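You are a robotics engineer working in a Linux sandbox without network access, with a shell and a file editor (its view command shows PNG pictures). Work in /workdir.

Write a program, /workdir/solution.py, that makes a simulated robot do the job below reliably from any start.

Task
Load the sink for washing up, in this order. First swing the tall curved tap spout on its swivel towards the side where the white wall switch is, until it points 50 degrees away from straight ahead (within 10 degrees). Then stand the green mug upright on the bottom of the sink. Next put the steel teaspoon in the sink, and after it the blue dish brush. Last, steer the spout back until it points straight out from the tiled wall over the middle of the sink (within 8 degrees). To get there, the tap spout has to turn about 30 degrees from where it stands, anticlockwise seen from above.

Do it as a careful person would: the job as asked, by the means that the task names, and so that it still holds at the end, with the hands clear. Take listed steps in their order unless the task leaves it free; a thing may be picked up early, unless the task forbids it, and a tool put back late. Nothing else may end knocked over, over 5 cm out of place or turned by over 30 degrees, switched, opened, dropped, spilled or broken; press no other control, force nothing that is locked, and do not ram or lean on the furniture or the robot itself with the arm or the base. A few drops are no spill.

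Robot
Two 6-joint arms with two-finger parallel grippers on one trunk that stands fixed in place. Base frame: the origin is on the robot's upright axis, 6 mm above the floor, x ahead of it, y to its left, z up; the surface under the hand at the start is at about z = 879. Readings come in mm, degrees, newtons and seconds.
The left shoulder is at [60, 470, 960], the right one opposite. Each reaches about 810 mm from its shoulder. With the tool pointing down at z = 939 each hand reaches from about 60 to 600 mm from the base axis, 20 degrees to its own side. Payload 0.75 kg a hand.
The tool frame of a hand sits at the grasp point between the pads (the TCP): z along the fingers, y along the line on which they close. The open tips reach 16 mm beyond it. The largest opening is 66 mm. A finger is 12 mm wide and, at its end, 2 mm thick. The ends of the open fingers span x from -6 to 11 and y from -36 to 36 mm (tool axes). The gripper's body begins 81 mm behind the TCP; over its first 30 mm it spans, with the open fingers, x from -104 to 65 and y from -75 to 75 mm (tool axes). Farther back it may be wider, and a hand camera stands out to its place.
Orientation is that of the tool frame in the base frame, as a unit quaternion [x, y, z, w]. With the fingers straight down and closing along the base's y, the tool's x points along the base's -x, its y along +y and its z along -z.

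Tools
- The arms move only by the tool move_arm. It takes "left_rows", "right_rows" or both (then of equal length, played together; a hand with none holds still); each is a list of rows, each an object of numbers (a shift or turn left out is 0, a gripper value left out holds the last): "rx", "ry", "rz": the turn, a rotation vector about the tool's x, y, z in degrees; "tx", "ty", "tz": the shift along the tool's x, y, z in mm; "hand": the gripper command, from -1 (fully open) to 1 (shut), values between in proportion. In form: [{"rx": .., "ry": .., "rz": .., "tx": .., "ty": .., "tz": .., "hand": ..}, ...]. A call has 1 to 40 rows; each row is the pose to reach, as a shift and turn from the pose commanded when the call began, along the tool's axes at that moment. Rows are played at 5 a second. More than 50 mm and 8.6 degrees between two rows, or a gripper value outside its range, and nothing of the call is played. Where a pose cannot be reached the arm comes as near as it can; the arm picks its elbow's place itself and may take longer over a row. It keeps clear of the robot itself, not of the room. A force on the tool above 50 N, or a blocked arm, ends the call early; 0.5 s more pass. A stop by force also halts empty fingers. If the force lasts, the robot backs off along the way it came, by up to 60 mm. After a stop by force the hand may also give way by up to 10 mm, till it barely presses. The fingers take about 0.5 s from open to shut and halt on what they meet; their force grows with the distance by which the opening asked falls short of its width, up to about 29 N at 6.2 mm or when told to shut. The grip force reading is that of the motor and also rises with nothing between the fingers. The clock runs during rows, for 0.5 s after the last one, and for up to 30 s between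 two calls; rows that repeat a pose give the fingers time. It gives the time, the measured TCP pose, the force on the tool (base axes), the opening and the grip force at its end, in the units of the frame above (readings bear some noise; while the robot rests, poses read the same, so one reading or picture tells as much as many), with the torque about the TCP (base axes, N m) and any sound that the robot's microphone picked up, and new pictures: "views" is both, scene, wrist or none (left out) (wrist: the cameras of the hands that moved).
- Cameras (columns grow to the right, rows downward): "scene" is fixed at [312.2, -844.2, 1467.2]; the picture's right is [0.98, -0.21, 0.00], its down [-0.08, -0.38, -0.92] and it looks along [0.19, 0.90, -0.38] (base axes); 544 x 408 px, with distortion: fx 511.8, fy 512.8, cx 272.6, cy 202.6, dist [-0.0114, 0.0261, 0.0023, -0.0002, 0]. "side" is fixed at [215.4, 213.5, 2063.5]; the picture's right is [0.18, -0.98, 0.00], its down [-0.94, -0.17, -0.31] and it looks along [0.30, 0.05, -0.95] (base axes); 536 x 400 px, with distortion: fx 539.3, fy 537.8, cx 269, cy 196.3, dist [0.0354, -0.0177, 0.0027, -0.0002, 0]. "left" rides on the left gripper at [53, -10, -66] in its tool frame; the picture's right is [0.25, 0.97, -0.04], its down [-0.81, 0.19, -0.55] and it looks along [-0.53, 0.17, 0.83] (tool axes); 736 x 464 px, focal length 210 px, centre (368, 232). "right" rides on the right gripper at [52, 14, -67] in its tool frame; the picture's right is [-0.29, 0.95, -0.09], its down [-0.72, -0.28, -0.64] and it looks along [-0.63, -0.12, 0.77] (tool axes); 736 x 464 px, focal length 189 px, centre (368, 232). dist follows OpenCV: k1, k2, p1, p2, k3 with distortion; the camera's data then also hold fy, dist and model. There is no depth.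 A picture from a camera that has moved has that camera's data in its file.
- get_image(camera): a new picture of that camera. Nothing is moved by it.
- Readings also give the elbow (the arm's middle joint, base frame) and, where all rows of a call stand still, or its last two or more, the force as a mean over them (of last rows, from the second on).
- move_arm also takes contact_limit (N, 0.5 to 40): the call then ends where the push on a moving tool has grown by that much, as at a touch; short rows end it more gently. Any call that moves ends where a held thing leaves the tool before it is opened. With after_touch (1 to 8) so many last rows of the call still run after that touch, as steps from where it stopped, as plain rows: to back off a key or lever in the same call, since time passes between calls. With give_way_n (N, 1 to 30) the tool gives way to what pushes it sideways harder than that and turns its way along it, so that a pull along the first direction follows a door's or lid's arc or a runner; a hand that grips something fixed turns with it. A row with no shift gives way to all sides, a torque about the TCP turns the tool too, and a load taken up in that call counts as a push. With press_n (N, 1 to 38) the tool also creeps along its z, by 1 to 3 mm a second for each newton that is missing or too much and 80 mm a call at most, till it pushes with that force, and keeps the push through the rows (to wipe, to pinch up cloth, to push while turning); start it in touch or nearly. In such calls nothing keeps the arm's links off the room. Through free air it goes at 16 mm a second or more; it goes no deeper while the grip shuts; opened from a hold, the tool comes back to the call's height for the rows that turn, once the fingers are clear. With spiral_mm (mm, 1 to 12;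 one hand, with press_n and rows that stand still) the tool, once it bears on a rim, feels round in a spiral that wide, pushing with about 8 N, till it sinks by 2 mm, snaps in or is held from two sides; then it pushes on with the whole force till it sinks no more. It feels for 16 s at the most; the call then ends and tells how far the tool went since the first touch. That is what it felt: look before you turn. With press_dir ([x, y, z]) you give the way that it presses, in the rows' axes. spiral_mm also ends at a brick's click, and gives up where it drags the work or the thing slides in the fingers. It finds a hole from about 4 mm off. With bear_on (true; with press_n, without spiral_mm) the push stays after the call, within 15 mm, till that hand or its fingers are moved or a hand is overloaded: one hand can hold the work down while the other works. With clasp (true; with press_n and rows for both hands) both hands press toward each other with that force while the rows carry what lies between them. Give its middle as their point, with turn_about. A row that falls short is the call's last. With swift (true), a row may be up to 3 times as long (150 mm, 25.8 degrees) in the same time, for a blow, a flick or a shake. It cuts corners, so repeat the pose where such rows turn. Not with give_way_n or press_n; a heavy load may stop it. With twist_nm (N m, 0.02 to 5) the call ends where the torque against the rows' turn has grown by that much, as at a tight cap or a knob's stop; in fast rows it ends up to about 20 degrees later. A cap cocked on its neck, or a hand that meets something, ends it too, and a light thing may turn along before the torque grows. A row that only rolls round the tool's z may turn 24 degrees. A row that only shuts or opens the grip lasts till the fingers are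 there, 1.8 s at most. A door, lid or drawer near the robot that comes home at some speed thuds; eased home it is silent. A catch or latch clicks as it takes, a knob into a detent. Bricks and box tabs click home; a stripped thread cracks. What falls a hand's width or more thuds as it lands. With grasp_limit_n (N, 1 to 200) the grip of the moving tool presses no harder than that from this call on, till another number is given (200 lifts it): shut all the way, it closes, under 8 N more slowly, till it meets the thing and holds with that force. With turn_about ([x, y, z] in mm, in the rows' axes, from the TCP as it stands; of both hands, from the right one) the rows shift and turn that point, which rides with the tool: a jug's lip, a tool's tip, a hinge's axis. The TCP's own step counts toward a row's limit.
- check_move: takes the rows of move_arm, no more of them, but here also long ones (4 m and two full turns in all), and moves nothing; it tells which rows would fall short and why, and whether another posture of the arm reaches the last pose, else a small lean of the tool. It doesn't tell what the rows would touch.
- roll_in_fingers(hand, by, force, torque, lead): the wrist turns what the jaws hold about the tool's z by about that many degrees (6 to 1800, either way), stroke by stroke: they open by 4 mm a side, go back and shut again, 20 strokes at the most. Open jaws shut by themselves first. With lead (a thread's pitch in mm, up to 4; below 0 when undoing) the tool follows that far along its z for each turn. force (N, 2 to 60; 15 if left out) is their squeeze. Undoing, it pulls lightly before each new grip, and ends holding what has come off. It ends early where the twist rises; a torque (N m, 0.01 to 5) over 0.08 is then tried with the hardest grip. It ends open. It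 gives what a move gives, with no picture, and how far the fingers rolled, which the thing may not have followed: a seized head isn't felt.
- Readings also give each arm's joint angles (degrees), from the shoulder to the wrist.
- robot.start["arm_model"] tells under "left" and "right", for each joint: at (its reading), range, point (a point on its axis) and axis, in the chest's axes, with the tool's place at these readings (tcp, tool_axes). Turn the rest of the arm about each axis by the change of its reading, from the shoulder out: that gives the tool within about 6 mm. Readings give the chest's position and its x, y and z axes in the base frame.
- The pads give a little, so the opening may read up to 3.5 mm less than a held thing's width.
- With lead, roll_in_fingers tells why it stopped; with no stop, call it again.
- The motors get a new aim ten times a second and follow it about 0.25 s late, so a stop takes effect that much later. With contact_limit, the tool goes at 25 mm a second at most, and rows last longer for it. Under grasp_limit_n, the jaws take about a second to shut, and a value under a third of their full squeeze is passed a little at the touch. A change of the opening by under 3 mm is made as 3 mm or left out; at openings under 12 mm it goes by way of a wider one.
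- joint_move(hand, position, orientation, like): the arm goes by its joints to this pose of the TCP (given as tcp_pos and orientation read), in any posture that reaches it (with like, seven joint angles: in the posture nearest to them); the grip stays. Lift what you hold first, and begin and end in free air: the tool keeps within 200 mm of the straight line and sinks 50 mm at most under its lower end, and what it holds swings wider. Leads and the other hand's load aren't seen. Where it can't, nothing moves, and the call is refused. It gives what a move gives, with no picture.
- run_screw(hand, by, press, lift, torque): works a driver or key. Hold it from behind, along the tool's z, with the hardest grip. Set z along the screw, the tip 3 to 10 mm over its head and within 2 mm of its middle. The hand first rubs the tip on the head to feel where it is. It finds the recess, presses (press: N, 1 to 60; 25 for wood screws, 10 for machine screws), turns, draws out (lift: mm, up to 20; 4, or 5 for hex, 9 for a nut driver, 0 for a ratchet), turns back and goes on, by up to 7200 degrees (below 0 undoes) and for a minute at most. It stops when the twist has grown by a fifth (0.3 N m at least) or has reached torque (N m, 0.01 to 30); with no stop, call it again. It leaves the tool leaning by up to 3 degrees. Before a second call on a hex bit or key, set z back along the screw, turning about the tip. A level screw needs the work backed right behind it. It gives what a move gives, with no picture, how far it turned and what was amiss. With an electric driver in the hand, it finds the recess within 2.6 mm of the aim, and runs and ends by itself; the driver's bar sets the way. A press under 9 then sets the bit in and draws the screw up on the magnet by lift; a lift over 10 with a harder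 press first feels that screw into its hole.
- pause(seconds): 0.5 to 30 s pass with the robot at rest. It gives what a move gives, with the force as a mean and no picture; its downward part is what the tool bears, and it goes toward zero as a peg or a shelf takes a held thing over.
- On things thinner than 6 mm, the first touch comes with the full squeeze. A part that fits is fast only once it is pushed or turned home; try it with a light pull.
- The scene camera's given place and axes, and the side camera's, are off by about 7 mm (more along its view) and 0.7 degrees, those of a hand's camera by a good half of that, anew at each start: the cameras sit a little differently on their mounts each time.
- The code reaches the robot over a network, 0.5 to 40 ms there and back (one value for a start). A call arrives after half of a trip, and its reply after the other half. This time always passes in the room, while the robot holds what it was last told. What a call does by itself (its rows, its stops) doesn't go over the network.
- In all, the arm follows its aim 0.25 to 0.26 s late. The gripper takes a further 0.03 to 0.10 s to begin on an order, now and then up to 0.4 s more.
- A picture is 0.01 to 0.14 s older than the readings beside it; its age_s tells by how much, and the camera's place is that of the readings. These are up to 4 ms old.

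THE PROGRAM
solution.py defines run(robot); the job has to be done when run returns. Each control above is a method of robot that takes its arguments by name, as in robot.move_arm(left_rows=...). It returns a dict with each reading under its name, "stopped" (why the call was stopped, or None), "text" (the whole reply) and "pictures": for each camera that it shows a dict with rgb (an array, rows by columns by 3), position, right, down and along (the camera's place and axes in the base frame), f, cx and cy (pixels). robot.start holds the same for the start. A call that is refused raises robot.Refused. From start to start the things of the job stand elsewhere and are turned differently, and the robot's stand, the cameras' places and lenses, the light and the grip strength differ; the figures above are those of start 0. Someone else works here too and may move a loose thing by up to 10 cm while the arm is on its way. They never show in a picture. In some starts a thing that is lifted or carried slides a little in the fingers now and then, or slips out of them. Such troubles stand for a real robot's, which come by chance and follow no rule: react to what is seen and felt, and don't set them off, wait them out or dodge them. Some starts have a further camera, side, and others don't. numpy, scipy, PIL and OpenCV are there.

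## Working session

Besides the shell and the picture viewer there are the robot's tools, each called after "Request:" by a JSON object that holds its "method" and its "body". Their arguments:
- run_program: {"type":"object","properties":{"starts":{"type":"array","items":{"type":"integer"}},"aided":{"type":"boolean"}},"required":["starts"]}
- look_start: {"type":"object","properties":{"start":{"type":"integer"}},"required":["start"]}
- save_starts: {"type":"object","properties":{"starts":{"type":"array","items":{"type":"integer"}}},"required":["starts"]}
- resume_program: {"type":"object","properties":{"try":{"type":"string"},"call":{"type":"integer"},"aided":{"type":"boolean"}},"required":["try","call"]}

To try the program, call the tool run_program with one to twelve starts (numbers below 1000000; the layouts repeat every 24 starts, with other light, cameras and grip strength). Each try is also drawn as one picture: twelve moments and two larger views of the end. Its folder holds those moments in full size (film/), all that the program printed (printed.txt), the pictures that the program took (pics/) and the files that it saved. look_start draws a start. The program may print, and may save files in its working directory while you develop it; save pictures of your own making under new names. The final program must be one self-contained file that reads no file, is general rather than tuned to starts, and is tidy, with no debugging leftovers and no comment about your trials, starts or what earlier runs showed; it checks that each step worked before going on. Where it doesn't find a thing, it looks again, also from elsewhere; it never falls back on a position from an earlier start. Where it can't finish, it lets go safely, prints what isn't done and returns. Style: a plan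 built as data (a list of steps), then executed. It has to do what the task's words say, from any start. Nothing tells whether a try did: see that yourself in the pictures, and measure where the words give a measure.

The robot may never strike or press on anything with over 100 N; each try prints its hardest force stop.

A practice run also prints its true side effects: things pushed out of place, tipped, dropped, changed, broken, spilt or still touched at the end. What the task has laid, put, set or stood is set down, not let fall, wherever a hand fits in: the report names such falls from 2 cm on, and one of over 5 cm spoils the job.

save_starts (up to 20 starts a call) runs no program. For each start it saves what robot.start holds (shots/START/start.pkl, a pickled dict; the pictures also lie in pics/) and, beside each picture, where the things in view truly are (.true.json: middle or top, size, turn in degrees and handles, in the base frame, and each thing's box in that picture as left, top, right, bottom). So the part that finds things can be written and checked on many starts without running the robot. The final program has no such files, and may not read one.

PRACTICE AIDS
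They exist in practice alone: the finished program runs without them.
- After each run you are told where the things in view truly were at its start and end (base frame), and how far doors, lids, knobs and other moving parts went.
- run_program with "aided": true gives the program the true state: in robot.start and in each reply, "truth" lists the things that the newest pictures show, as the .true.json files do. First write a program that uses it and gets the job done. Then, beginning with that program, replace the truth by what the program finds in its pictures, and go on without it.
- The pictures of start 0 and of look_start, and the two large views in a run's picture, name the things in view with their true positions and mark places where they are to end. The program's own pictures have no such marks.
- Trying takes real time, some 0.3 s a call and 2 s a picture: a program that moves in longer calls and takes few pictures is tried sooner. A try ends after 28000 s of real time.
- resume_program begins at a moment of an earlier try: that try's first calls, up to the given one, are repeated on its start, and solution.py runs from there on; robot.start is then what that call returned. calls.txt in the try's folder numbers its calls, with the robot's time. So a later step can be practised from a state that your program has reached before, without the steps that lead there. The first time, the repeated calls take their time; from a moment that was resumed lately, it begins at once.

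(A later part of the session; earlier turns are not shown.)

```bash
cd /workdir && cat src/60_arm.py src/70_planner.py
```

```text
# ---------------------------------------------------------------- moving an arm

GRIPPER_POINTS = np.vstack([box_points(*box) for box in GRIPPER_BOXES])
GRIPPER_CORNERS = np.vstack([box_points(*box, pitch=200) for box in GRIPPER_BOXES])
FOREARM_POINTS, FOREARM_RADIUS = np.linspace((0, 0, 0), (FOREARM, 0, 0), 9), 32.0
JOINT_FRICTION = np.array([0.2, 1.0, 0.45, 0.1, 0.26, 0.22])
MIN_CLEARANCE, MIN_REACH, PRESS_DEPTH = 11.0, 4.0, 7.0

Load = namedtuple("Load", "name grasp source")
# How much it is worth to keep each thing where a fall can be made good; only the fingertips hold the teaspoon.
CAUTION = {"mug": 1.5, "teaspoon": 7.0, "brush": 2.5}


def joint_sag(joints):
    """How far the arm's own weight bends the soft joints."""
    level = math.cos(math.radians(joints[1] + joints[2] + joints[4] - 90))
    return np.array([0, 0.67 + 1.05 * math.sin(math.radians(joints[1] + 11)) + 0.24 * level, 0.37, 0, 0.35 * level, 0])


def finger_row(width):
    return {"hand": float(1 - 2 * width / WIDE_OPEN)}


def straight(first, last):
    step = step_between(first, last)
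    count = int(max(norm(step[:3]) / 12, norm(step[3:]) / 3)) + 2
    return np.array([nudged(first, step * part) for part in np.linspace(0, 1, count)])


def by_joints(first, last):
    return np.linspace(first, last, int(np.abs(last - first).max() / 2) + 2)


class Arm:
    """Plans and plays the motions of one arm; paths are arrays of joint angles."""

    def __init__(self, hand, link, calibration, room):
        self.hand, self.link, self.calibration, self.room = hand, link, calibration, room
        self.aim = self.joints()
        self.commanded = tool_in_base(hand, self.aim)
        self.drag = np.zeros(6)
        self.trim = np.zeros(6)
        self.load = None
        self.way_back = None
        self.trail = []

    def joints(self):
        return self.link.joints(self.hand)

    def width(self):
        return self.link.reading[self.hand + "_gripper_width"]

    def tool(self, joints=None):
        return self.calibration.tool(self.hand, self.joints() if joints is None else joints)

    def shoulder(self):
        return apply(inverse(self.calibration.kitchen()), SHOULDER[self.hand])

    def solve(self, tools):
        """Joint angles for tool poses, and the reach in hand: negative where a joint is past its end."""
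        joints, reach = joints_for(self.hand, self.calibration.kitchen() @ tools)
        joints = joints - self.calibration.offsets(self.hand)
        allowed = np.all((joints > JOINT_LOW) & (joints < JOINT_HIGH), -1)
        return joints, np.where(allowed, reach, np.minimum(reach, -1))

    def clearance(self, joints, opening, skip=None, landing=False, body=GRIPPER_POINTS):
        """The least distance between arm and room, for each posture."""
        tools = self.tool(joints)
        fingers = np.vstack(both_fingers(FINGER_BLADE, opening) + both_fingers(FINGER_ROOT[3::7], opening))
        forearm = spread(self.calibration.elbow(self.hand, joints), FOREARM_POINTS)
        return np.minimum.reduce([self.room.distance(spread(tools, body), skip).min(-1),
                                  self.room.distance(spread(tools, fingers), skip, landing).min(-1) + 4,
                                  self.room.distance(forearm, skip).min(-1) - FOREARM_RADIUS])

    def carried(self, path):
        return self.tool(path) @ inverse(self.load.grasp)

    def path_clearance(self, path):
        clear = self.clearance(path, self.width())
        if self.load:
            points = spread(self.carried(path), shape_points(self.load.name))
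            clear = np.minimum(clear, self.room.distance(points).min(-1))
        return clear

    def within_reach(self, tools):
        """The poses, drawn towards the shoulder as far as the arm's length demands."""
        tools = np.array(tools)
        for _ in range(4):
            short = np.maximum(MIN_REACH - joints_for(self.hand, self.calibration.kitchen() @ tools)[1], 0)
            tools[..., :2, 3] += unit(self.shoulder()[:2] - tools[..., :2, 3]) * short[..., None]
        return tools

    def postures_near(self, tools):
        """Joint angles that come close to the poses, or None where a joint ends too early for that."""
        exact = self.solve(self.within_reach(tools))[0]
        postures = np.clip(exact, JOINT_LOW, JOINT_HIGH)
        return postures if np.abs(postures - exact).max() < 7 else None

    def line(self, first, last):
        """The path along a straight line, or None where the joints do not allow it."""
        path = self.postures_near(straight(first, last))
        return path if path is not None and np.abs(np.diff(path, axis=0)).max() < 30 else None

    def ways_out(self, joints):
        """Paths that leave a posture: towards rest, or along the counter or to a travelling height, then inwards."""
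        start = self.tool(joints)
        inward = self.shoulder()[:2] - start[:2, 3]
        heights = [z - start[2, 3] for z in (60, 105, 150, 195) if z > min(start[2, 3], 180) + 10]
        drifts = [(0, 0)] + ([unit(inward) * 55, (-55, 0), (0, 50), (0, -50)] if start[2, 3] < 0 else [])
        runs = (0, 100, 190, 280) if self.load and start[2, 3] > 0 else (0,)
        level = [((0, math.copysign(run, inward[1])), 0) for run in runs]
        ways = [joints[None], by_joints(joints, self.rest_posture())]
        for drift, height in level + list(itertools.product(drifts, heights)):
            top = self.within_reach(shift(*drift, height) @ start)
            rise = self.line(start, top)
            for pull in (0, 90, 200):
                if rise is not None and norm(inward) - pull > 200 and (pull < 100 or not any(drift)):
                    back = self.line(top, shift(*unit(inward) * pull) @ top)
                    if back is not None:
                        ways.append(np.vstack([rise, back]))
        return ways

    def peril(self, places):
        """How hard it would be to fetch back what fell at each place: from the floor, from afar or from by the mug."""
        landings = np.clip(places[:, :2], np.subtract(60, BOWL_FLOOR), np.subtract(BOWL_FLOOR, 60))
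        shoulders = apply(inverse(self.calibration.kitchen()), list(SHOULDER.values()))[:, :2]
        odds = (norm(landings[:, None] - shoulders, axis=-1).min(1) - 520) / 100
        if "mug" in self.room.frames:
            odds = np.maximum(odds, (170 - norm(landings - self.room.frames["mug"][:2, 3], axis=1)) / 80)
        return np.where(inside_bowl(places) > -60, np.clip(odds, 0.15, 1), 2 * (places[:, 0] < COUNTER_FRONT + 30))

    def path_cost(self, path, ends):
        """Length, plus prices on carrying in peril and on passing closer than the route's ends demand."""
        places = self.tool(path)[:, :3, 3]
        clear = self.path_clearance(path)
        least, wanted = MIN_CLEARANCE + 4, 40.0
        for place, room_there in ends:
            away = norm(places - place, axis=1)
            least = np.minimum(least, room_there - 5 + 0.05 * np.maximum(away - 170, 0))
            wanted = np.minimum(wanted, room_there + 0.5 * away)
        if np.any(clear < least):
            return np.inf
        lengths = norm(np.diff(places, axis=0), axis=1)
        if self.load:
            lengths *= 1 + CAUTION[self.load.name] * self.peril(self.carried(path[1:])[:, :3, 3])
        return lengths.sum() + np.maximum(wanted - clear, 0).max() ** 2

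    def route(self, goal):
        """The best clear path from the present posture to the goal posture."""
        ends = [(self.tool(end)[:3, 3], self.path_clearance(end[None])[0]) for end in (self.aim, goal)]
        retraced = [np.vstack([*self.trail[first:], self.aim])[::-1] for first in range(len(self.trail))]
        outs, ins = ([(self.path_cost(way, ends), way) for way in ways]
                     for ways in (self.ways_out(self.aim) + retraced, self.ways_out(goal)))
        pairs = [(out_cost + in_cost, norm(self.tool(out[-1])[:3, 3] - self.tool(back[-1])[:3, 3]), out, back)
                 for out_cost, out in outs for in_cost, back in ins]
        best, best_cost = None, np.inf
        for cost, gap, out, back in sorted(pairs, key=lambda pair: pair[0] + pair[1]):
            if cost + gap >= best_cost:
                break
            across = by_joints(out[-1], back[-1])
            cost += self.path_cost(across, ends)
            if cost < best_cost:
                best, best_cost = np.vstack([out, across, back[::-1]]), cost
        if best is None:
            raise Setback(f"no clear way for the {self.hand} arm")
        return best

    def paced(self, path, pace):
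        """The path resampled into rows of at most pace mm that start and end gently."""
        tools = self.tool(path)
        steps = np.array([step_between(a, b) for a, b in zip(tools, tools[1:])])
        effort = np.maximum.reduce([norm(steps[:, :3], axis=1) / pace, norm(steps[:, 3:], axis=1) / 5.5,
                                    np.abs(np.diff(path, axis=0)).max(1) / 7])
        run_up = np.concatenate([[0], np.cumsum(effort + 1e-6)])
        count = int(math.ceil(run_up[-1])) + 2
        speed = np.minimum(np.minimum(np.arange(1, count + 1), np.arange(count, 0, -1)), 3)
        marks = np.cumsum(speed) / speed.sum() * run_up[-1]
        return np.stack([np.interp(marks, run_up, column) for column in path.T], 1)

    def play(self, path, pace=32.0):
        """Follows a path, leaning into the joints' friction and sag. A stop raises Setback."""
        path = np.vstack([self.aim, path])
        postures = self.paced(path, pace)
        for part in np.array_split(postures, math.ceil(len(postures) / 36)):
            commands = [self.commanded]
            for posture in part:
                self.drag = np.clip(self.drag + (posture - self.aim) / 0.15, -1, 1)
                self.aim = posture
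                command = tool_in_base(self.hand, posture - joint_sag(posture) + JOINT_FRICTION * self.drag + self.trim)
                last, step = commands[-1], step_between(commands[-1], command)
                pieces = int(max(norm(step[:3]) / 48, norm(step[3:]) / 8)) + 1
                commands += [nudged(last, step * (piece + 1) / pieces) for piece in range(pieces)]
            for first in range(1, len(commands), 40):
                self.send(commands[first:first + 40])
        self.trail = self.trail[-2:] + [path]

    def move(self, rows, **options):
        stopped = self.link.call("move_arm", **{self.hand + "_rows": rows}, **options)["stopped"]
        if stopped:
            self.aim, self.trim, self.trail = self.joints(), np.zeros(6), []
            self.commanded = tool_in_base(self.hand, self.aim)
            raise Setback(f"the {self.hand} arm {stopped}")

    def send(self, commands):
        steps = [step_between(np.eye(4), inverse(self.commanded) @ command) for command in commands]
        self.move([dict(zip(("tx", "ty", "tz", "rx", "ry", "rz"), step.tolist())) for step in steps])
        self.commanded = commands[-1]

    def go_to(self, posture):
        path, self.trim = self.route(posture), np.zeros(6)
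        self.play(path, 24.0 if self.load else 34.0)

    def travel(self, tool):
        goal = self.postures_near(tool)
        if goal is None:
            raise Setback(f"a pose is out of the {self.hand} arm's reach")
        self.go_to(goal)

    def slide(self, tool, pace=14.0):
        path = self.line(self.tool(self.aim), tool)
        if path is None:
            raise Setback(f"a straight move is out of the {self.hand} arm's reach")
        self.play(path, pace)

    def settle(self):
        """Trims the command until the hand, in free air, rests where it is meant to."""
        for _ in range(2):
            if norm(self.tool()[:3, 3] - self.tool(self.aim)[:3, 3]) < 5:
                return
            self.trim = np.clip(self.trim + self.aim - self.joints(), -2.5, 2.5)
            self.play(self.aim[None])

    def press(self, rows):
        """Plays rows under a light downward push. Gives how far the hand sank."""
        height = self.tool()[2, 3]
        self.move(rows, press_n=4.5, press_dir=(-self.commanded[2, :3]).tolist())
        sunk = height - self.tool()[2, 3]
        self.aim, self.commanded = self.joints(), shift(z=-sunk) @ self.commanded
        return sunk

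    def touch_down(self, limit):
        """Creeps down until the hand, or what it holds, bears on something."""
        lowest = self.tool()[2, 3] - limit
        self.press([{}] * 6)
        while self.press([{}] * 5) > 1.5:
            if self.tool()[2, 3] < lowest:
                raise Setback(f"the {self.hand} hand felt no surface under it")
        self.commanded = shift(z=-PRESS_DEPTH) @ self.commanded

    def open_to(self, width):
        self.move([finger_row(width), {}])

    def anchor(self):
        """States the commanded pose outright, since pressing and stops leave it only roughly known."""
        with contextlib.suppress(Setback):
            self.link.call("joint_move", hand=self.hand, position=self.commanded[:3, 3].tolist(),
                           orientation=Rotation.from_matrix(self.commanded[:3, :3]).as_quat().tolist(),
                           like=np.insert(self.aim * JOINT_SIGN[self.hand], 2, 0.0).tolist())

    def rise(self, height):
        self.slide(shift(z=height) @ self.tool(self.aim), 9.0)
        self.anchor()

    def let_go(self):
        """Opens the fingers, and leaves by the way back (an opening and a shift) where one is noted."""
        way_back, self.way_back, self.load = self.way_back, None, None
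        if way_back:
            opening, offset = way_back
            self.open_to(opening)
            self.slide(shift(*offset) @ self.tool(self.aim), 10.0)
            self.anchor()
        if self.width() < WIDE_OPEN - 3:
            self.open_to(WIDE_OPEN)

    def rest_posture(self):
        return joints_for(self.hand, shift(*SHOULDER[self.hand]) @ shift(215, 0, 130) @ turn("y", 180))[0]

    def park(self):
        rest = self.rest_posture()
        if np.abs(self.aim - rest).max() > 1:
            self.go_to(rest)
            self.anchor()


# ---------------------------------------------------------------- choosing grasps and places

# The openings to take and to release a thing with, the widths that a proper hold reads between, and
# the heights over the grasp at which the hand halts on its way down to look once more.
Handling = namedtuple("Handling", "opening release thinnest thickest halts")
HANDLING = {"mug": Handling(50.0, 30.0, 0.6, 12.0, (38, 0)), "teaspoon": Handling(44.0, 24.0, 1.0, 16.0, (16,)),
            "brush": Handling(50.0, 38.0, 6.0, 28.0, (32, 0))}
HOVER, RELAY_COST, DOWN = 65.0, 7.0, turn("y", 180)

# One way to move a thing: the arm, the tool's pose in the thing's frame before and after the fingers
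# have squared the thing up, the frame it ends in, and whether it can be taken so where it now is.
Transfer = namedtuple("Transfer", "arm take grasp target cost direct")


def grasps_on(name, count=36000):
    """Tool poses in the thing's frame before and after closing, and how little each one is liked.

    The later two thirds lean, skew or stray far, for a thing at the end of the arm's reach.
    """
    along, roll, skew = DICE.triangular(-1, 0, 1, (3, count))
    lean = DICE.triangular(-20, 3, 36, count) if name == "mug" else DICE.triangular(-35, 10, 50, count)
    far = np.arange(count) >= count // 3
    lean[far], skew[far] = DICE.uniform((25, -1.15), (47, 1.15), (far.sum(), 2)).T
    slant = np.abs(np.sin(np.radians(lean)))
    leaning = turn("z", 180.0 * DICE.integers(2, size=count)) @ DOWN @ turn("y", -lean)
    if name == "mug":
        on_rim = shift(MUG_RADIUS - MUG_WALL / 2, 0, MUG_HEIGHT - 14 + 12 * slant)
        grasps = turn("z", DICE.uniform(48, 312, count)) @ on_rim @ turn("z", 90) @ leaning @ shift(-2)
        return grasps, grasps, (lean / 9) ** 2
    if name == "brush":
        tips, most_roll, most_skew = shift(35 * along - 5, 0, 5 + 6 * slant), 30, 22
        liking = (lean / 30) ** 2 + 6 * roll ** 2 + 3 * along ** 2
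    else:
        along -= far * np.maximum(DICE.uniform(-4.5, 4.5, count), 0)
        tips, most_roll, most_skew = shift(10 * along - 4, 0, 6 * slant), 9, 45
        liking = (lean / 25) ** 2 + 4 * roll ** 2
    leaning = turn("x", most_roll * roll) @ leaning @ shift(-1, 0, -FINGER_TIP)
    askew = turn("z", most_skew * skew * np.abs(skew) ** 0.5)
    return tips @ askew @ leaning, tips @ leaning, liking + along ** 2 + 8 * np.abs(skew) ** 3


def workable(arm, tools):
    """The indices of the poses that the arm can take, and also rise and sink a little from."""
    joints, reach = arm.solve(tools)
    able = np.flatnonzero((reach > MIN_REACH) & (np.abs(joints[:, 3]) < 60) & (np.abs(joints[:, 5]) < 158))
    for rise in (25, -10):
        able = able[arm.solve(shift(z=rise) @ tools[able])[1] > MIN_REACH - 1]
    return able


def pose_costs(arm, name, tools, opening, body=GRIPPER_POINTS):
    """How awkward it is to hold the thing with the tool in each pose; infinite where it cannot be done."""
    costs, able = np.full(len(tools), np.inf), workable(arm, tools)
    if len(able):
        joints, reach = arm.solve(tools[able])
        clear = arm.clearance(joints, opening, name, True, body)
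        cost = ((np.maximum(34 - clear, 0) / 12) ** 2 + (np.maximum(24 - reach, 0) / 18) ** 2
                + (joints[:, 3] / 30) ** 2 + (joints[:, 5] / 140) ** 2)
        costs[able] = np.where(clear > MIN_CLEARANCE, cost, np.inf)
    return costs


def pick_costs(arm, name, frames, grasps):
    return pose_costs(arm, name, frames @ grasps, HANDLING[name].opening)


def standing_costs(room, name, frames):
    """How cramped the thing would be in each frame."""
    clear = room.distance(spread(frames, shape_points(name)), name, True).min(-1)
    return np.where(clear > 14, (np.maximum(34 - clear, 0) / 14) ** 2, np.inf)


def best_of_each_cell(cells, costs):
    """The index of the cheapest possible member of each cell, cheapest first."""
    order = np.argsort(costs)
    best = order[np.sort(np.unique(cells[order], axis=0, return_index=True)[1])]
    return best[np.isfinite(costs[best])]


def holding(arms, name):
    return [arm for arm in arms if arm.load and arm.load.name == name]


def grasp_choices(arm, room, name):
    """What grasps_on gives, and how awkward each grasp is to take where the thing now is."""
    if holding([arm], name):
        return arm.load.grasp[None], arm.load.grasp[None], np.zeros(1), np.zeros(1)
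    takes, grasps, liking = grasps_on(name)
    picking = np.full(len(takes), np.inf)
    if name in room.frames:
        tools = room.frames[name] @ takes
        for batch in np.array_split(workable(arm, tools), 12):
            if np.isfinite(picking).sum() < 300:
                picking[batch] = pose_costs(arm, name, tools[batch], HANDLING[name].opening)
    kept = np.isfinite(picking) | (np.arange(len(takes)) < 1000)
    return takes[kept], grasps[kept], liking[kept], picking[kept]


def sink_transfers(arms, room, name, count=40000, keep=70):
    """Varied ways to put the thing on the sink's floor; those that are not direct need a relay first."""
    transfers = []
    for arm in holding(arms, name) or arms:
        takes, grasps, liking, picking = grasp_choices(arm, room, name)
        direct = picking < RELAY_COST
        getting = liking + np.minimum(picking, RELAY_COST)
        odds = np.exp(-getting / 3)
        odds /= np.where(direct, odds[direct].sum(), odds[~direct].sum())
        which = DICE.choice(len(grasps), count, p=odds / odds.sum())
        x, y = (DICE.uniform(25 - half, half - 25, count) for half in BOWL_FLOOR)
        targets = shift(x, y, -BOWL_DEPTH) @ turn("z", DICE.uniform(0, 360, count))
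        tools = targets @ grasps[which]
        rough = pose_costs(arm, name, tools, HANDLING[name].release, GRIPPER_CORNERS)
        able = np.flatnonzero(np.isfinite(rough))
        if not len(able):
            continue
        from_drain = norm(spread(targets[able], shape_points(name))[..., :2] - (DRAIN_X, 0), axis=-1).min(-1)
        on_drain = np.clip((DRAIN_RADIUS + 12 - from_drain) / 12, 0, 1) * (2 if name == "brush" else 30)
        peril = 0.35 * CAUTION[name] * arm.peril(targets[able, :3, 3])
        base = getting[which[able]] + standing_costs(room, name, targets[able]) + on_drain + peril
        cells = np.c_[targets[able, :2, 3] // 35, np.rint(targets[able, :2, 0] * (0.7 if name == "mug" else 1.2))]
        best = best_of_each_cell(cells, base + rough[able])
        if len(best) > keep:
            best = best[np.unique((np.linspace(0, 1, keep) ** 2 * (len(best) - 1)).astype(int))]
        costs = base[best] + pose_costs(arm, name, tools[able[best]], HANDLING[name].release)
        overhead = arm.solve(arm.within_reach(shift(z=190) @ tools[able[best]]))[0]
        costs += (np.maximum(35 - arm.clearance(overhead, HANDLING[name].release, name), 0) / 22) ** 2
        transfers += [Transfer(arm, takes[which[i]], grasps[which[i]], targets[i], cost, direct[which[i]])
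                      for i, cost in zip(able[best], costs) if np.isfinite(cost)]
    return transfers


def crowding(name, transfers, later_name, later_transfers):
    """For each pair, how much the first thing would be in the way of setting down the later one."""
    fingers = np.vstack(both_fingers(FINGER_BLADE, HANDLING[later_name].release)
                        + both_fingers(FINGER_ROOT, HANDLING[later_name].release))
    points = np.array([np.vstack([apply(later.target @ later.grasp, np.vstack([GRIPPER_POINTS, fingers])),
                                  apply(later.target, shape_points(later_name))]) for later in later_transfers])
    clear = np.array([shape_distance(name, first.target, points).min(-1) for first in transfers])
    return np.where(clear > 16, (np.maximum(45 - clear, 0) / 14) ** 2, 40.0)


def ranked_sink_transfers(arms, room, name, later_names):
    """The ways into the sink, best first, counting the room that each leaves for the things that follow."""
    choices = [(each, sink_transfers(arms, room, each)) for each in [name, *later_names]]
    if not choices[0][1]:
        return []
    choices = [choice for choice in choices if choice[1]]
    grid = np.ix_(*[range(len(transfers)) for _, transfers in choices])
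    total = 0.0
    for i, (each, transfers) in enumerate(choices):
        total = total + np.array([transfer.cost for transfer in transfers])[grid[i]]
        for j in range(i + 1, len(choices)):
            total = total + crowding(each, transfers, *choices[j])[grid[i], grid[j]]
    return [choices[0][1][i] for i in np.argsort(total.reshape(len(total), -1).min(1))]


def counter_frames(room, name, count=6000):
    """Free places on the bare counter, clear of its front edge and of the sink's rim, with their costs."""
    x = np.where(DICE.random(count) < 0.6, DICE.uniform(-275, -260, count), DICE.uniform(-270, 50, count))
    frames = shift(x, DICE.uniform(-480, 480, count)) @ turn("z", DICE.uniform(0, 360, count))
    points = spread(frames, ring(MUG_RADIUS - 6, 0, 12) if name == "mug" else shape_points(name))
    off_rim = outline_distance(points, ((RIM_FRONT + RIM_BACK) / 2, 0), ((RIM_BACK - RIM_FRONT) / 2, RIM_SIDE), 15)
    margin = np.minimum(off_rim, points[..., 0] - COUNTER_FRONT).min(-1)
    costs = standing_costs(room, name, frames) + (np.maximum(25 - margin, 0) / 15) ** 2
    free = (margin > 9) & np.isfinite(costs)
    return frames[free], costs[free]


def relays(arms, room, name, onward):
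    """Moves to a place on the counter from which the onward transfer can take the thing, best first."""
    frames, costs = counter_frames(room, name)
    costs = costs + 2 * pick_costs(onward.arm, name, frames, onward.grasp)
    best = best_of_each_cell(np.c_[frames[:, :2, 3] // (60, 25), np.rint(frames[:, :2, 0] * 0.9)], costs)
    frames, costs = frames[best], costs[best]
    moves = []
    for arm in holding(arms, name) or arms:
        takes, grasps, liking, picking = grasp_choices(arm, room, name)
        for i in np.argsort(liking + picking)[:60]:
            if len(frames) and np.isfinite(picking[i]):
                total = costs + pose_costs(arm, name, frames @ grasps[i], HANDLING[name].release)
                cost = liking[i] + picking[i] + total.min()
                moves.append(Transfer(arm, takes[i], grasps[i], frames[total.argmin()], cost, True))
    return sorted((move for move in moves if np.isfinite(move.cost)), key=lambda move: move.cost)


def choose_transfer(arms, room, name, later_names):
    """The next move of a thing: into the sink, or else to where a hand can take it on from; None if there is none."""
    for transfer in ranked_sink_transfers(arms, room, name, later_names)[:12]:
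        moves = [transfer] if transfer.direct else relays(arms, room, name, transfer)
        if moves:
            return moves[0]
    return None


def viewpoints(arm, point, away, used, count=600):
    """Costs and tool poses for a steep, close view of the point that is unlike those used."""
    lean, swing, roll, distance = DICE.uniform((0, -40, -100, 0.85 * away), (55, 40, 100, 560), (count, 4)).T
    facing = turn("z", heading(point - arm.shoulder()) + swing) @ turn("y", 180 - lean) @ turn("z", roll)
    tools = shift(*point) @ facing @ shift(0.2 * distance - 50, 0, 68 - 0.98 * distance)
    joints, reach = arm.solve(tools)
    costs = (distance / away) ** 2 + (lean / 45) ** 2 + (roll / 200) ** 2
    costs += (np.maximum(tools[:, 2, 3] - 280, 0) / 80) ** 2
    for tool in used:
        costs += 3 * np.exp(-(norm(tools[:, :3, 3] - tool[:3, 3], axis=1) / 110) ** 2)
        costs += np.maximum(tools[:, :3, 0] @ tool[:3, 0], 0) ** 2
    able = (reach > 2 * MIN_REACH) & (tools[:, 2, 3] > 140)
    if able.any():
        able[able] = arm.clearance(joints[able], WIDE_OPEN) > 40
    return zip(costs[able], tools[able])


def spout_arc(grip, first, last):
    """The tool poses that carry a grip on the spout from one angle to another."""
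    return spout_frame(np.linspace(first, last, int(abs(last - first) / 2) + 2)) @ grip


def choose_spout_grip(arms, first, goal):
    """An arm, a grip on the spout's hanging end, and the angle to which that one grip can carry it."""
    options = []
    for arm, askew, dip in itertools.product(arms, range(-100, 101, 10), (0, 10, 20, 30)):
        grip = shift(-SPOUT_REACH, 0, SPOUT_MOUTH + 36) @ turn("z", askew) @ turn("y", 90 + dip) @ shift(z=8)
        for share, penalty in ((1.0, 0), (0.75, 7), (0.5, 8), (0.25, 12)):
            last = first + share * (goal - first)
            arc = spout_arc(grip, first, last)
            joints, reach = arm.solve(np.vstack([arc[[0, -1]] @ shift(z=-HOVER), arc]))
            if reach.min() > MIN_REACH and arm.clearance(joints, WIDE_OPEN, "spout").min() > 25:
                cost = ((askew / 40) ** 2 + (max(40 - reach.min(), 0) / 20) ** 2 + ((dip - 20) / 30) ** 2
                        + (np.abs(joints[:, 3]).max() / 80) ** 2 + (max(30 - joints[:, 4].min(), 0) / 12) ** 2)
                options.append((cost + penalty, arm, grip, last))
    if not options:
        raise Setback("the spout is out of reach")
    return min(options, key=lambda option: option[0])[1:]
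```

```bash
cd /workdir && (timeout 560 python3 monte.py 'range(0,24)' 2>&1 | tail -30)
```

```text
0 ok; 1 ok; 2 ok; 3 ok; 4 ok; 6 ok; 5 ok; 7 ok; 8 ok; 9 ok; 10 ok; 11 ok; 12 ok; 13 ok; 14 ok; 15 ok; 16 ok; 17 ok; 18 ok; 19 ok; 20 ok; 21 ok; 22 ok; 23 ok; 
```

Request:
{"method": "run_program", "body": {"starts": [108,109,110,111,112,113,114,115,116,117,118,119]}}

```text
start 108: the program ran to its end; ended at 415 s after 185 calls; force stops 0; side effects: none; picture: runs/022_start108/film.png
truly, at the start (base frame, mm): tap spout middle [779.0, -143.0, 1150.0], turned to 20.0 degrees (shut 0.0, open 60.0); mug middle [313.0, 191.0, 924.0], turned -62.0 degrees; sink bowl inside top [616.0, -136.0, 708.0], turned -83.0 degrees; teaspoon middle [443.0, 302.0, 882.0], turned -99.0 degrees; dish brush middle [536.0, -447.0, 898.0], turned 1.0 degrees; sponge middle [301.0, 339.0, 894.0]; surface spray trigger middle [660.0, 572.0, 1103.0], turned to -0.0 degrees (shut 0.0, open 20.0); surface spray middle [634.0, 546.0, 1013.0], turned -135.0 degrees
truly, at the end (base frame, mm): tap spout middle [772.0, -116.0, 1150.0], turned to -0.9 degrees (shut 0.0, open 60.0); mug middle [534.0, -79.0, 754.0], turned 98.0 degrees; sink bowl inside top [616.0, -136.0, 708.0], turned -83.0 degrees; teaspoon middle [554.0, -256.0, 712.0], turned 1.0 degrees; dish brush middle [614.0, -207.0, 728.0], turned 81.0 degrees; sponge middle [301.0, 339.0, 894.0]; surface spray middle [634.0, 546.0, 1013.0], turned -135.0 degrees; surface spray trigger middle [660.0, 572.0, 1103.0], turned to -0.0 degrees (shut 0.0, open 20.0)
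truly, parts that move: tap spout turns from 0 (shut) to 60 (open) degrees: 20 at the start, -0.9 to 49.1 on the way, -0.9 at the end; surface spray trigger turns from 0 (shut) to 20 (open) degrees: -0 at the start, -0 to -0 on the way, -0 at the end; tap lever turns from 0 (shut) to 40 (open) degrees: 0 at the start, 0 to 0 on the way, 0 at the end; second sink counter drawer slides from 0 (shut) to 475 (open) mm: 0 at the start, 0 to 0 on the way, 0 at the end; top sink counter drawer slides from 0 (shut) to 475 (open) mm: 0 at the start, 0 to 0 on the way, 0 at the end; right sink counter sink cupboard door turns from 0 (shut) to 94 (open) degrees: 0 at the start, 0 to 0 on the way, 0 at the end
Setback while trying to stand the mug in the sink: the mug is not where it was
All steps are done.

start 109: the program ran to its end; ended at 414 s after 176 calls; force stops 0; side effects: none; picture: runs/022_start109/film.png
truly, at the start (base frame, mm): tap spout middle [722.0, -192.0, 1158.0], turned to 20.0 degrees (shut 0.0, open 60.0); mug middle [494.0, 203.0, 931.0], turned -88.0 degrees; sink bowl inside top [561.0, -157.0, 715.0], turned -93.0 degrees; teaspoon middle [646.0, 294.0, 889.0], turned 11.0 degrees; dish brush middle [512.0, -523.0, 905.0], turned 177.0 degrees; sponge middle [469.0, 381.0, 902.0]; surface spray trigger middle [650.0, 600.0, 1111.0], turned to -0.0 degrees (shut 0.0, open 20.0); surface spray middle [669.0, 569.0, 1020.0], turned -57.0 degrees
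truly, at the end (base frame, mm): tap spout middle [718.0, -166.0, 1158.0], turned to 0.3 degrees (shut 0.0, open 60.0); mug middle [513.0, -33.0, 761.0], turned 38.0 degrees; sink bowl inside top [561.0, -157.0, 715.0], turned -93.0 degrees; teaspoon middle [525.0, -258.0, 719.0], turned 94.0 degrees; dish brush middle [567.0, -168.0, 735.0], turned 173.0 degrees; sponge middle [469.0, 381.0, 902.0]; surface spray middle [669.0, 569.0, 1020.0], turned -57.0 degrees; top sink counter drawer middle [529.0, 528.0, 757.0], slid to 0.0 (shut 0.0, open 475.0)
truly, parts that move: tap spout turns from 0 (shut) to 60 (open) degrees: 20 at the start, 0.3 to 49.3 on the way, 0.3 at the end; surface spray trigger turns from 0 (shut) to 20 (open) degrees: -0 at the start, -0 to -0 on the way, -0 at the end; top sink counter drawer slides from 0 (shut) to 475 (open) mm: 0 at the start, 0 to 0 on the way, 0 at the end; tap lever turns from 0 (shut) to 40 (open) degrees: 0 at the start, 0 to 0 on the way, 0 at the end; second sink counter drawer slides from 0 (shut) to 475 (open) mm: 0 at the start, 0 to 0 on the way, 0 at the end; left sink counter sink cupboard door turns from 0 (shut) to 94 (open) degrees: 0 at the start, 0 to 0 on the way, 0 at the end
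Setback while trying to stand the mug in the sink: the mug is not where it was
All steps are done.

start 110: the program ran to its end; ended at 351 s after 148 calls; force stops 0; side effects: none; picture: runs/022_start110/film.png
truly, at the start (base frame, mm): tap spout middle [700.0, 392.0, 1165.0], turned to 20.0 degrees (shut 0.0, open 60.0); mug middle [422.0, 711.0, 939.0], turned 22.0 degrees; sink bowl inside top [537.0, 406.0, 722.0], turned -85.0 degrees; teaspoon middle [549.0, 897.0, 896.0], turned -164.0 degrees; dish brush middle [590.0, 23.0, 912.0], turned -112.0 degrees; dishwasher program dial middle [291.0, -318.0, 774.0], turned to 0.0 degrees (shut 0.0, open 240.0)
truly, at the end (base frame, mm): tap spout middle [693.0, 418.0, 1165.0], turned to 0.1 degrees (shut 0.0, open 60.0); mug middle [559.0, 265.0, 769.0], turned 35.0 degrees; sink bowl inside top [537.0, 406.0, 722.0], turned -85.0 degrees; teaspoon middle [595.0, 484.0, 726.0], turned 95.0 degrees; dish brush middle [467.0, 455.0, 742.0], turned 110.0 degrees; dishwasher program dial middle [291.0, -318.0, 774.0], turned to 0.0 degrees (shut 0.0, open 240.0)
truly, parts that move: tap spout turns from 0 (shut) to 60 (open) degrees: 20 at the start, 0.1 to 48.4 on the way, 0.1 at the end; dishwasher program dial turns from 0 (shut) to 240 (open) degrees: 0 at the start, 0 to 0 on the way, 0 at the end; tap lever turns from 0 (shut) to 40 (open) degrees: 0 at the start, 0 to 0 on the way, 0 at the end; top sink counter drawer slides from 0 (shut) to 475 (open) mm: 0 at the start, 0 to 0 on the way, 0 at the end; second sink counter drawer slides from 0 (shut) to 475 (open) mm: 0 at the start, 0 to 0 on the way, 0 at the end; sink light switch slides from 0 (shut) to 10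 (open) mm: 10 at the start, 10 to 10 on the way, 10 at the end; left sink counter sink cupboard door turns from 0 (shut) to 94 (open) degrees: 0 at the start, 0 to 0 on the way, 0 at the end
Setback while trying to put the dish brush in the sink: the left arm stopped in row 10 (left hand): the held thing left the tool; the commanded pose is now the measured one
All steps are done.

start 111: the program ran to its end; ended at 377 s after 165 calls; force stops 0; side effects: none; picture: runs/022_start111/film.png
truly, at the start (base frame, mm): tap spout middle [707.0, -134.0, 1149.0], turned to 20.0 degrees (shut 0.0, open 60.0); mug middle [366.0, 189.0, 923.0], turned -47.0 degrees; sink bowl inside top [544.0, -111.0, 707.0], turned -89.0 degrees; teaspoon middle [594.0, 271.0, 880.0], turned -30.0 degrees; dish brush middle [439.0, -476.0, 897.0], turned -62.0 degrees; sponge middle [298.0, 436.0, 893.0]
truly, at the end (base frame, mm): tap spout middle [701.0, -108.0, 1149.0], turned to 0.3 degrees (shut 0.0, open 60.0); mug middle [434.0, 6.0, 753.0], turned -78.0 degrees; sink bowl inside top [544.0, -111.0, 707.0], turned -89.0 degrees; teaspoon middle [565.0, -206.0, 710.0], turned 119.0 degrees; dish brush middle [466.0, -178.0, 726.0], turned -109.0 degrees; sponge middle [298.0, 436.0, 893.0]
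truly, parts that move: tap spout turns from 0 (shut) to 60 (open) degrees: 20 at the start, 0.3 to 48.5 on the way, 0.3 at the end; tap lever turns from 0 (shut) to 40 (open) degrees: 0 at the start, 0 to 0 on the way, 0 at the end; surface spray trigger turns from 0 (shut) to 20 (open) degrees: -0 at the start, -0 to -0 on the way, -0 at the end
Setback while trying to put the teaspoon in the sink: the teaspoon is not where it was
All steps are done.

start 112: the program ran to its end; ended at 350 s after 147 calls; force stops 0; side effects: none; picture: runs/022_start112/film.png
truly, at the start (base frame, mm): tap spout middle [726.0, 336.0, 1155.0], turned to 20.0 degrees (shut 0.0, open 60.0); mug middle [408.0, 713.0, 929.0], turned -48.0 degrees; sink bowl inside top [563.0, 353.0, 712.0], turned -86.0 degrees; teaspoon middle [560.0, 709.0, 886.0], turned -109.0 degrees; dish brush middle [551.0, -19.0, 902.0], turned 62.0 degrees; dishwasher program dial middle [305.0, -367.0, 764.0], turned to 0.0 degrees (shut 0.0, open 240.0)
truly, at the end (base frame, mm): tap spout middle [720.0, 362.0, 1155.0], turned to 0.5 degrees (shut 0.0, open 60.0); mug middle [562.0, 474.0, 759.0], turned -131.0 degrees; sink bowl inside top [563.0, 353.0, 712.0], turned -86.0 degrees; teaspoon middle [552.0, 235.0, 716.0], turned -27.0 degrees; dish brush middle [485.0, 352.0, 732.0], turned -71.0 degrees; dishwasher program dial middle [305.0, -367.0, 764.0], turned to 0.0 degrees (shut 0.0, open 240.0)
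truly, parts that move: tap spout turns from 0 (shut) to 60 (open) degrees: 20 at the start, 0.5 to 49.6 on the way, 0.5 at the end; dishwasher program dial turns from 0 (shut) to 240 (open) degrees: 0 at the start, 0 to 0 on the way, 0 at the end; tap lever turns from 0 (shut) to 40 (open) degrees: 0 at the start, 0 to 0 on the way, 0 at the end
Setback while trying to put the teaspoon in the sink: the left arm stopped in row 4 (left hand): the held thing left the tool; the commanded pose is now the measured one
All steps are done.

start 113: the program ran to its end; ended at 389 s after 175 calls; force stops 0; side effects: none; picture: runs/022_start113/film.png
truly, at the start (base frame, mm): tap spout middle [746.0, -149.0, 1162.0], turned to 20.0 degrees (shut 0.0, open 60.0); mug middle [490.0, 279.0, 936.0], turned 17.0 degrees; sink bowl inside top [585.0, -118.0, 720.0], turned -92.0 degrees; teaspoon middle [638.0, 259.0, 894.0], turned 52.0 degrees; dish brush middle [360.0, -469.0, 910.0], turned 150.0 degrees; sponge middle [364.0, 398.0, 906.0]; surface spray trigger middle [665.0, 694.0, 1115.0], turned to -0.0 degrees (shut 0.0, open 20.0)
truly, at the end (base frame, mm): tap spout middle [742.0, -123.0, 1162.0], turned to 0.4 degrees (shut 0.0, open 60.0); mug middle [518.0, -21.0, 766.0], turned 68.0 degrees; sink bowl inside top [585.0, -118.0, 720.0], turned -92.0 degrees; teaspoon middle [505.0, -231.0, 724.0], turned 73.0 degrees; dish brush middle [581.0, -182.0, 740.0], turned 155.0 degrees; sponge middle [364.0, 398.0, 906.0]
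truly, parts that move: tap spout turns from 0 (shut) to 60 (open) degrees: 20 at the start, 0.4 to 49 on the way, 0.4 at the end; surface spray trigger turns from 0 (shut) to 20 (open) degrees: -0 at the start, -0 to -0 on the way, -0 at the end; tap lever turns from 0 (shut) to 40 (open) degrees: 0 at the start, 0 to 0 on the way, 0 at the end
All steps are done.

start 114: the program ran to its end; ended at 391 s after 173 calls; force stops 0; side effects: none; picture: runs/022_start114/film.png
truly, at the start (base frame, mm): tap spout middle [697.0, 253.0, 1148.0], turned to 20.0 degrees (shut 0.0, open 60.0); mug middle [312.0, 599.0, 922.0], turned 67.0 degrees; sink bowl inside top [534.0, 272.0, 706.0], turned -87.0 degrees; teaspoon middle [600.0, 732.0, 879.0], turned -113.0 degrees; dish brush middle [577.0, -139.0, 895.0], turned -14.0 degrees; dish rack middle [647.0, -447.0, 938.0], turned -87.0 degrees
truly, at the end (base frame, mm): tap spout middle [691.0, 279.0, 1148.0], turned to 0.4 degrees (shut 0.0, open 60.0); mug middle [616.0, 178.0, 752.0], turned -49.0 degrees; sink bowl inside top [534.0, 272.0, 706.0], turned -87.0 degrees; teaspoon middle [583.0, 387.0, 709.0], turned -77.0 degrees; dish brush middle [464.0, 290.0, 725.0], turned 116.0 degrees; dishwasher program dial middle [268.0, -445.0, 757.0], turned to 0.0 degrees (shut 0.0, open 240.0); sponge middle [377.0, 738.0, 892.0]; dish rack middle [647.0, -447.0, 938.0], turned -87.0 degrees
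truly, parts that move: tap spout turns from 0 (shut) to 60 (open) degrees: 20 at the start, -1 to 49.8 on the way, 0.4 at the end; surface spray trigger turns from 0 (shut) to 20 (open) degrees: -0 at the start, -0 to -0 on the way, -0 at the end; tap lever turns from 0 (shut) to 40 (open) degrees: 0 at the start, 0 to 0 on the way, 0 at the end; dishwasher program dial turns from 0 (shut) to 240 (open) degrees: 0 at the start, 0 to 0 on the way, 0 at the end
Setback while trying to put the dish brush in the sink: the brush is not where it was
All steps are done.

start 115: the program ran to its end; ended at 367 s after 157 calls; force stops 0; side effects: none; picture: runs/022_start115/film.png
truly, at the start (base frame, mm): tap spout middle [751.0, -97.0, 1157.0], turned to 20.0 degrees (shut 0.0, open 60.0); mug middle [611.0, 263.0, 930.0], turned -91.0 degrees; sink bowl inside top [589.0, -71.0, 714.0], turned -90.0 degrees; teaspoon middle [651.0, 393.0, 888.0], turned -81.0 degrees; dish brush middle [408.0, -459.0, 904.0], turned -33.0 degrees; sponge middle [479.0, 404.0, 901.0]; surface spray trigger middle [626.0, 689.0, 1110.0], turned to -0.0 degrees (shut 0.0, open 20.0); surface spray middle [651.0, 663.0, 1019.0], turned -47.0 degrees
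truly, at the end (base frame, mm): tap spout middle [746.0, -70.0, 1157.0], turned to 0.0 degrees (shut 0.0, open 60.0); mug middle [546.0, 47.0, 760.0], turned -52.0 degrees; sink bowl inside top [589.0, -71.0, 714.0], turned -90.0 degrees; teaspoon middle [506.0, -163.0, 718.0], turned 46.0 degrees; dish brush middle [540.0, -104.0, 734.0], turned 132.0 degrees; sponge middle [479.0, 404.0, 901.0]; surface spray trigger middle [626.0, 689.0, 1110.0], turned to -0.0 degrees (shut 0.0, open 20.0); surface spray middle [651.0, 663.0, 1019.0], turned -47.0 degrees; dishwasher program dial middle [290.0, -774.0, 765.0], turned to 0.0 degrees (shut 0.0, open 240.0)
truly, parts that move: tap spout turns from 0 (shut) to 60 (open) degrees: 20 at the start, 0 to 49.7 on the way, 0 at the end; surface spray trigger turns from 0 (shut) to 20 (open) degrees: -0 at the start, -0 to -0 on the way, -0 at the end; dishwasher program dial turns from 0 (shut) to 240 (open) degrees: 0 at the start, 0 to 0 on the way, 0 at the end; tap lever turns from 0 (shut) to 40 (open) degrees: 0 at the start, 0 to 0 on the way, 0 at the end
All steps are done.

start 116: the program ran to its end; ended at 345 s after 150 calls; force stops 0; side effects: none; picture: runs/022_start116/film.png
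truly, at the start (base frame, mm): tap spout middle [720.0, -154.0, 1156.0], turned to 20.0 degrees (shut 0.0, open 60.0); mug middle [375.0, 223.0, 930.0], turned 147.0 degrees; sink bowl inside top [561.0, -115.0, 714.0], turned -95.0 degrees; teaspoon middle [586.0, 380.0, 887.0], turned 127.0 degrees; dish brush middle [334.0, -470.0, 904.0], turned -115.0 degrees; sponge middle [496.0, 426.0, 900.0]
truly, at the end (base frame, mm): tap spout middle [717.0, -128.0, 1156.0], turned to 0.7 degrees (shut 0.0, open 60.0); mug middle [493.0, -23.0, 760.0], turned -94.0 degrees; sink bowl inside top [561.0, -115.0, 714.0], turned -95.0 degrees; teaspoon middle [486.0, -179.0, 717.0], turned 109.0 degrees; dish brush middle [538.0, -228.0, 733.0], turned 16.0 degrees; sponge middle [496.0, 426.0, 900.0]
truly, parts that move: tap spout turns from 0 (shut) to 60 (open) degrees: 20 at the start, 0.7 to 49.4 on the way, 0.7 at the end; surface spray trigger turns from 0 (shut) to 20 (open) degrees: -0 at the start, -0 to -0 on the way, -0 at the end; tap lever turns from 0 (shut) to 40 (open) degrees: 0 at the start, 0 to 0 on the way, 0 at the end
All steps are done.

start 117: the program ran to its end; ended at 455 s after 179 calls; force stops 0; side effects: none; picture: runs/022_start117/film.png
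truly, at the start (base frame, mm): tap spout middle [703.0, -103.0, 1148.0], turned to 20.0 degrees (shut 0.0, open 60.0); mug middle [413.0, 368.0, 921.0], turned -109.0 degrees; sink bowl inside top [542.0, -70.0, 705.0], turned -93.0 degrees; teaspoon middle [509.0, 248.0, 880.0], turned 20.0 degrees; dish brush middle [482.0, -448.0, 895.0], turned 77.0 degrees; sponge middle [544.0, 481.0, 892.0]
truly, at the end (base frame, mm): tap spout middle [699.0, -77.0, 1148.0], turned to 0.6 degrees (shut 0.0, open 60.0); mug middle [507.0, 58.0, 751.0], turned -46.0 degrees; sink bowl inside top [542.0, -70.0, 705.0], turned -93.0 degrees; teaspoon middle [470.0, -118.0, 709.0], turned 93.0 degrees; dish brush middle [531.0, -163.0, 725.0], turned 15.0 degrees; sponge middle [544.0, 481.0, 892.0]
truly, parts that move: tap spout turns from 0 (shut) to 60 (open) degrees: 20 at the start, 0.6 to 48.8 on the way, 0.6 at the end; surface spray trigger turns from 0 (shut) to 20 (open) degrees: -0 at the start, -0 to -0 on the way, -0 at the end; tap lever turns from 0 (shut) to 40 (open) degrees: 0 at the start, 0 to 0 on the way, 0 at the end; left sink counter sink cupboard door turns from 0 (shut) to 94 (open) degrees: 0 at the start, 0 to 0 on the way, 0 at the end
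All steps are done.

start 118: the program ran to its end; ended at 359 s after 152 calls; force stops 0; side effects: none; picture: runs/022_start118/film.png
truly, at the start (base frame, mm): tap spout middle [714.0, -259.0, 1162.0], turned to 20.0 degrees (shut 0.0, open 60.0); mug middle [339.0, 103.0, 936.0], turned 110.0 degrees; sink bowl inside top [552.0, -233.0, 720.0], turned -90.0 degrees; teaspoon middle [560.0, 102.0, 893.0], turned -90.0 degrees; dish brush middle [351.0, -655.0, 910.0], turned 166.0 degrees; sponge middle [371.0, 275.0, 906.0]; surface spray middle [665.0, 578.0, 1025.0], turned -148.0 degrees; surface spray trigger middle [696.0, 598.0, 1115.0], turned to -0.0 degrees (shut 0.0, open 20.0)
truly, at the end (base frame, mm): tap spout middle [709.0, -233.0, 1162.0], turned to 0.0 degrees (shut 0.0, open 60.0); mug middle [538.0, -372.0, 766.0], turned 19.0 degrees; sink bowl inside top [552.0, -233.0, 720.0], turned -90.0 degrees; teaspoon middle [473.0, -131.0, 723.0], turned 115.0 degrees; dish brush middle [533.0, -181.0, 740.0], turned -133.0 degrees; sponge middle [371.0, 275.0, 906.0]; surface spray middle [665.0, 578.0, 1025.0], turned -148.0 degrees; surface spray trigger middle [696.0, 598.0, 1115.0], turned to -0.0 degrees (shut 0.0, open 20.0)
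truly, parts that move: tap spout turns from 0 (shut) to 60 (open) degrees: 20 at the start, 0 to 48.2 on the way, 0 at the end; surface spray trigger turns from 0 (shut) to 20 (open) degrees: -0 at the start, -0 to -0 on the way, -0 at the end; tap lever turns from 0 (shut) to 40 (open) degrees: 0 at the start, 0 to 0 on the way, 0 at the end; dishwasher program dial turns from 0 (shut) to 240 (open) degrees: 0 at the start, 0 to 0 on the way, 0 at the end; left sink counter sink cupboard door turns from 0 (shut) to 94 (open) degrees: 0 at the start, 0 to 0 on the way, 0 at the end
All steps are done.

start 119: the program ran to its end; ended at 470 s after 204 calls; force stops 0; side effects: none; picture: runs/022_start119/film.png
truly, at the start (base frame, mm): tap spout middle [764.0, -242.0, 1167.0], turned to 20.0 degrees (shut 0.0, open 60.0); mug middle [401.0, 190.0, 940.0], turned -127.0 degrees; sink bowl inside top [606.0, -197.0, 724.0], turned -96.0 degrees; teaspoon middle [613.0, 185.0, 898.0], turned -177.0 degrees; dish brush middle [368.0, -571.0, 914.0], turned -151.0 degrees; sponge middle [558.0, 371.0, 911.0]
truly, at the end (base frame, mm): tap spout middle [762.0, -216.0, 1167.0], turned to 0.8 degrees (shut 0.0, open 60.0); mug middle [663.0, -295.0, 770.0], turned 104.0 degrees; sink bowl inside top [606.0, -197.0, 724.0], turned -96.0 degrees; teaspoon middle [517.0, -299.0, 728.0], turned 127.0 degrees; dish brush middle [552.0, -116.0, 744.0], turned -114.0 degrees; sponge middle [558.0, 371.0, 911.0]
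truly, parts that move: tap spout turns from 0 (shut) to 60 (open) degrees: 20 at the start, 0.8 to 49.7 on the way, 0.8 at the end; surface spray trigger turns from 0 (shut) to 20 (open) degrees: -0 at the start, -0 to -0 on the way, -0 at the end; tap lever turns from 0 (shut) to 40 (open) degrees: 0 at the start, 0 to 0 on the way, 0 at the end; top sink counter drawer slides from 0 (shut) to 475 (open) mm: 0 at the start, 0 to 0 on the way, 0 at the end; second sink counter drawer slides from 0 (shut) to 475 (open) mm: 0 at the start, 0 to 0 on the way, 0 at the end; right sink counter sink cupboard door turns from 0 (shut) to 94 (open) degrees: 0 at the start, 0 to 0 on the way, 0 at the end; dishwasher program dial turns from 0 (shut) to 240 (open) degrees: 0 at the start, 0 to 0 on the way, 0 at the end; left sink counter sink cupboard door turns from 0 (shut) to 94 (open) degrees: 0 at the start, 0 to 0 on the way, 0 at the end
Setback while trying to put the teaspoon in the sink: the teaspoon is not where it was
All steps are done.
```

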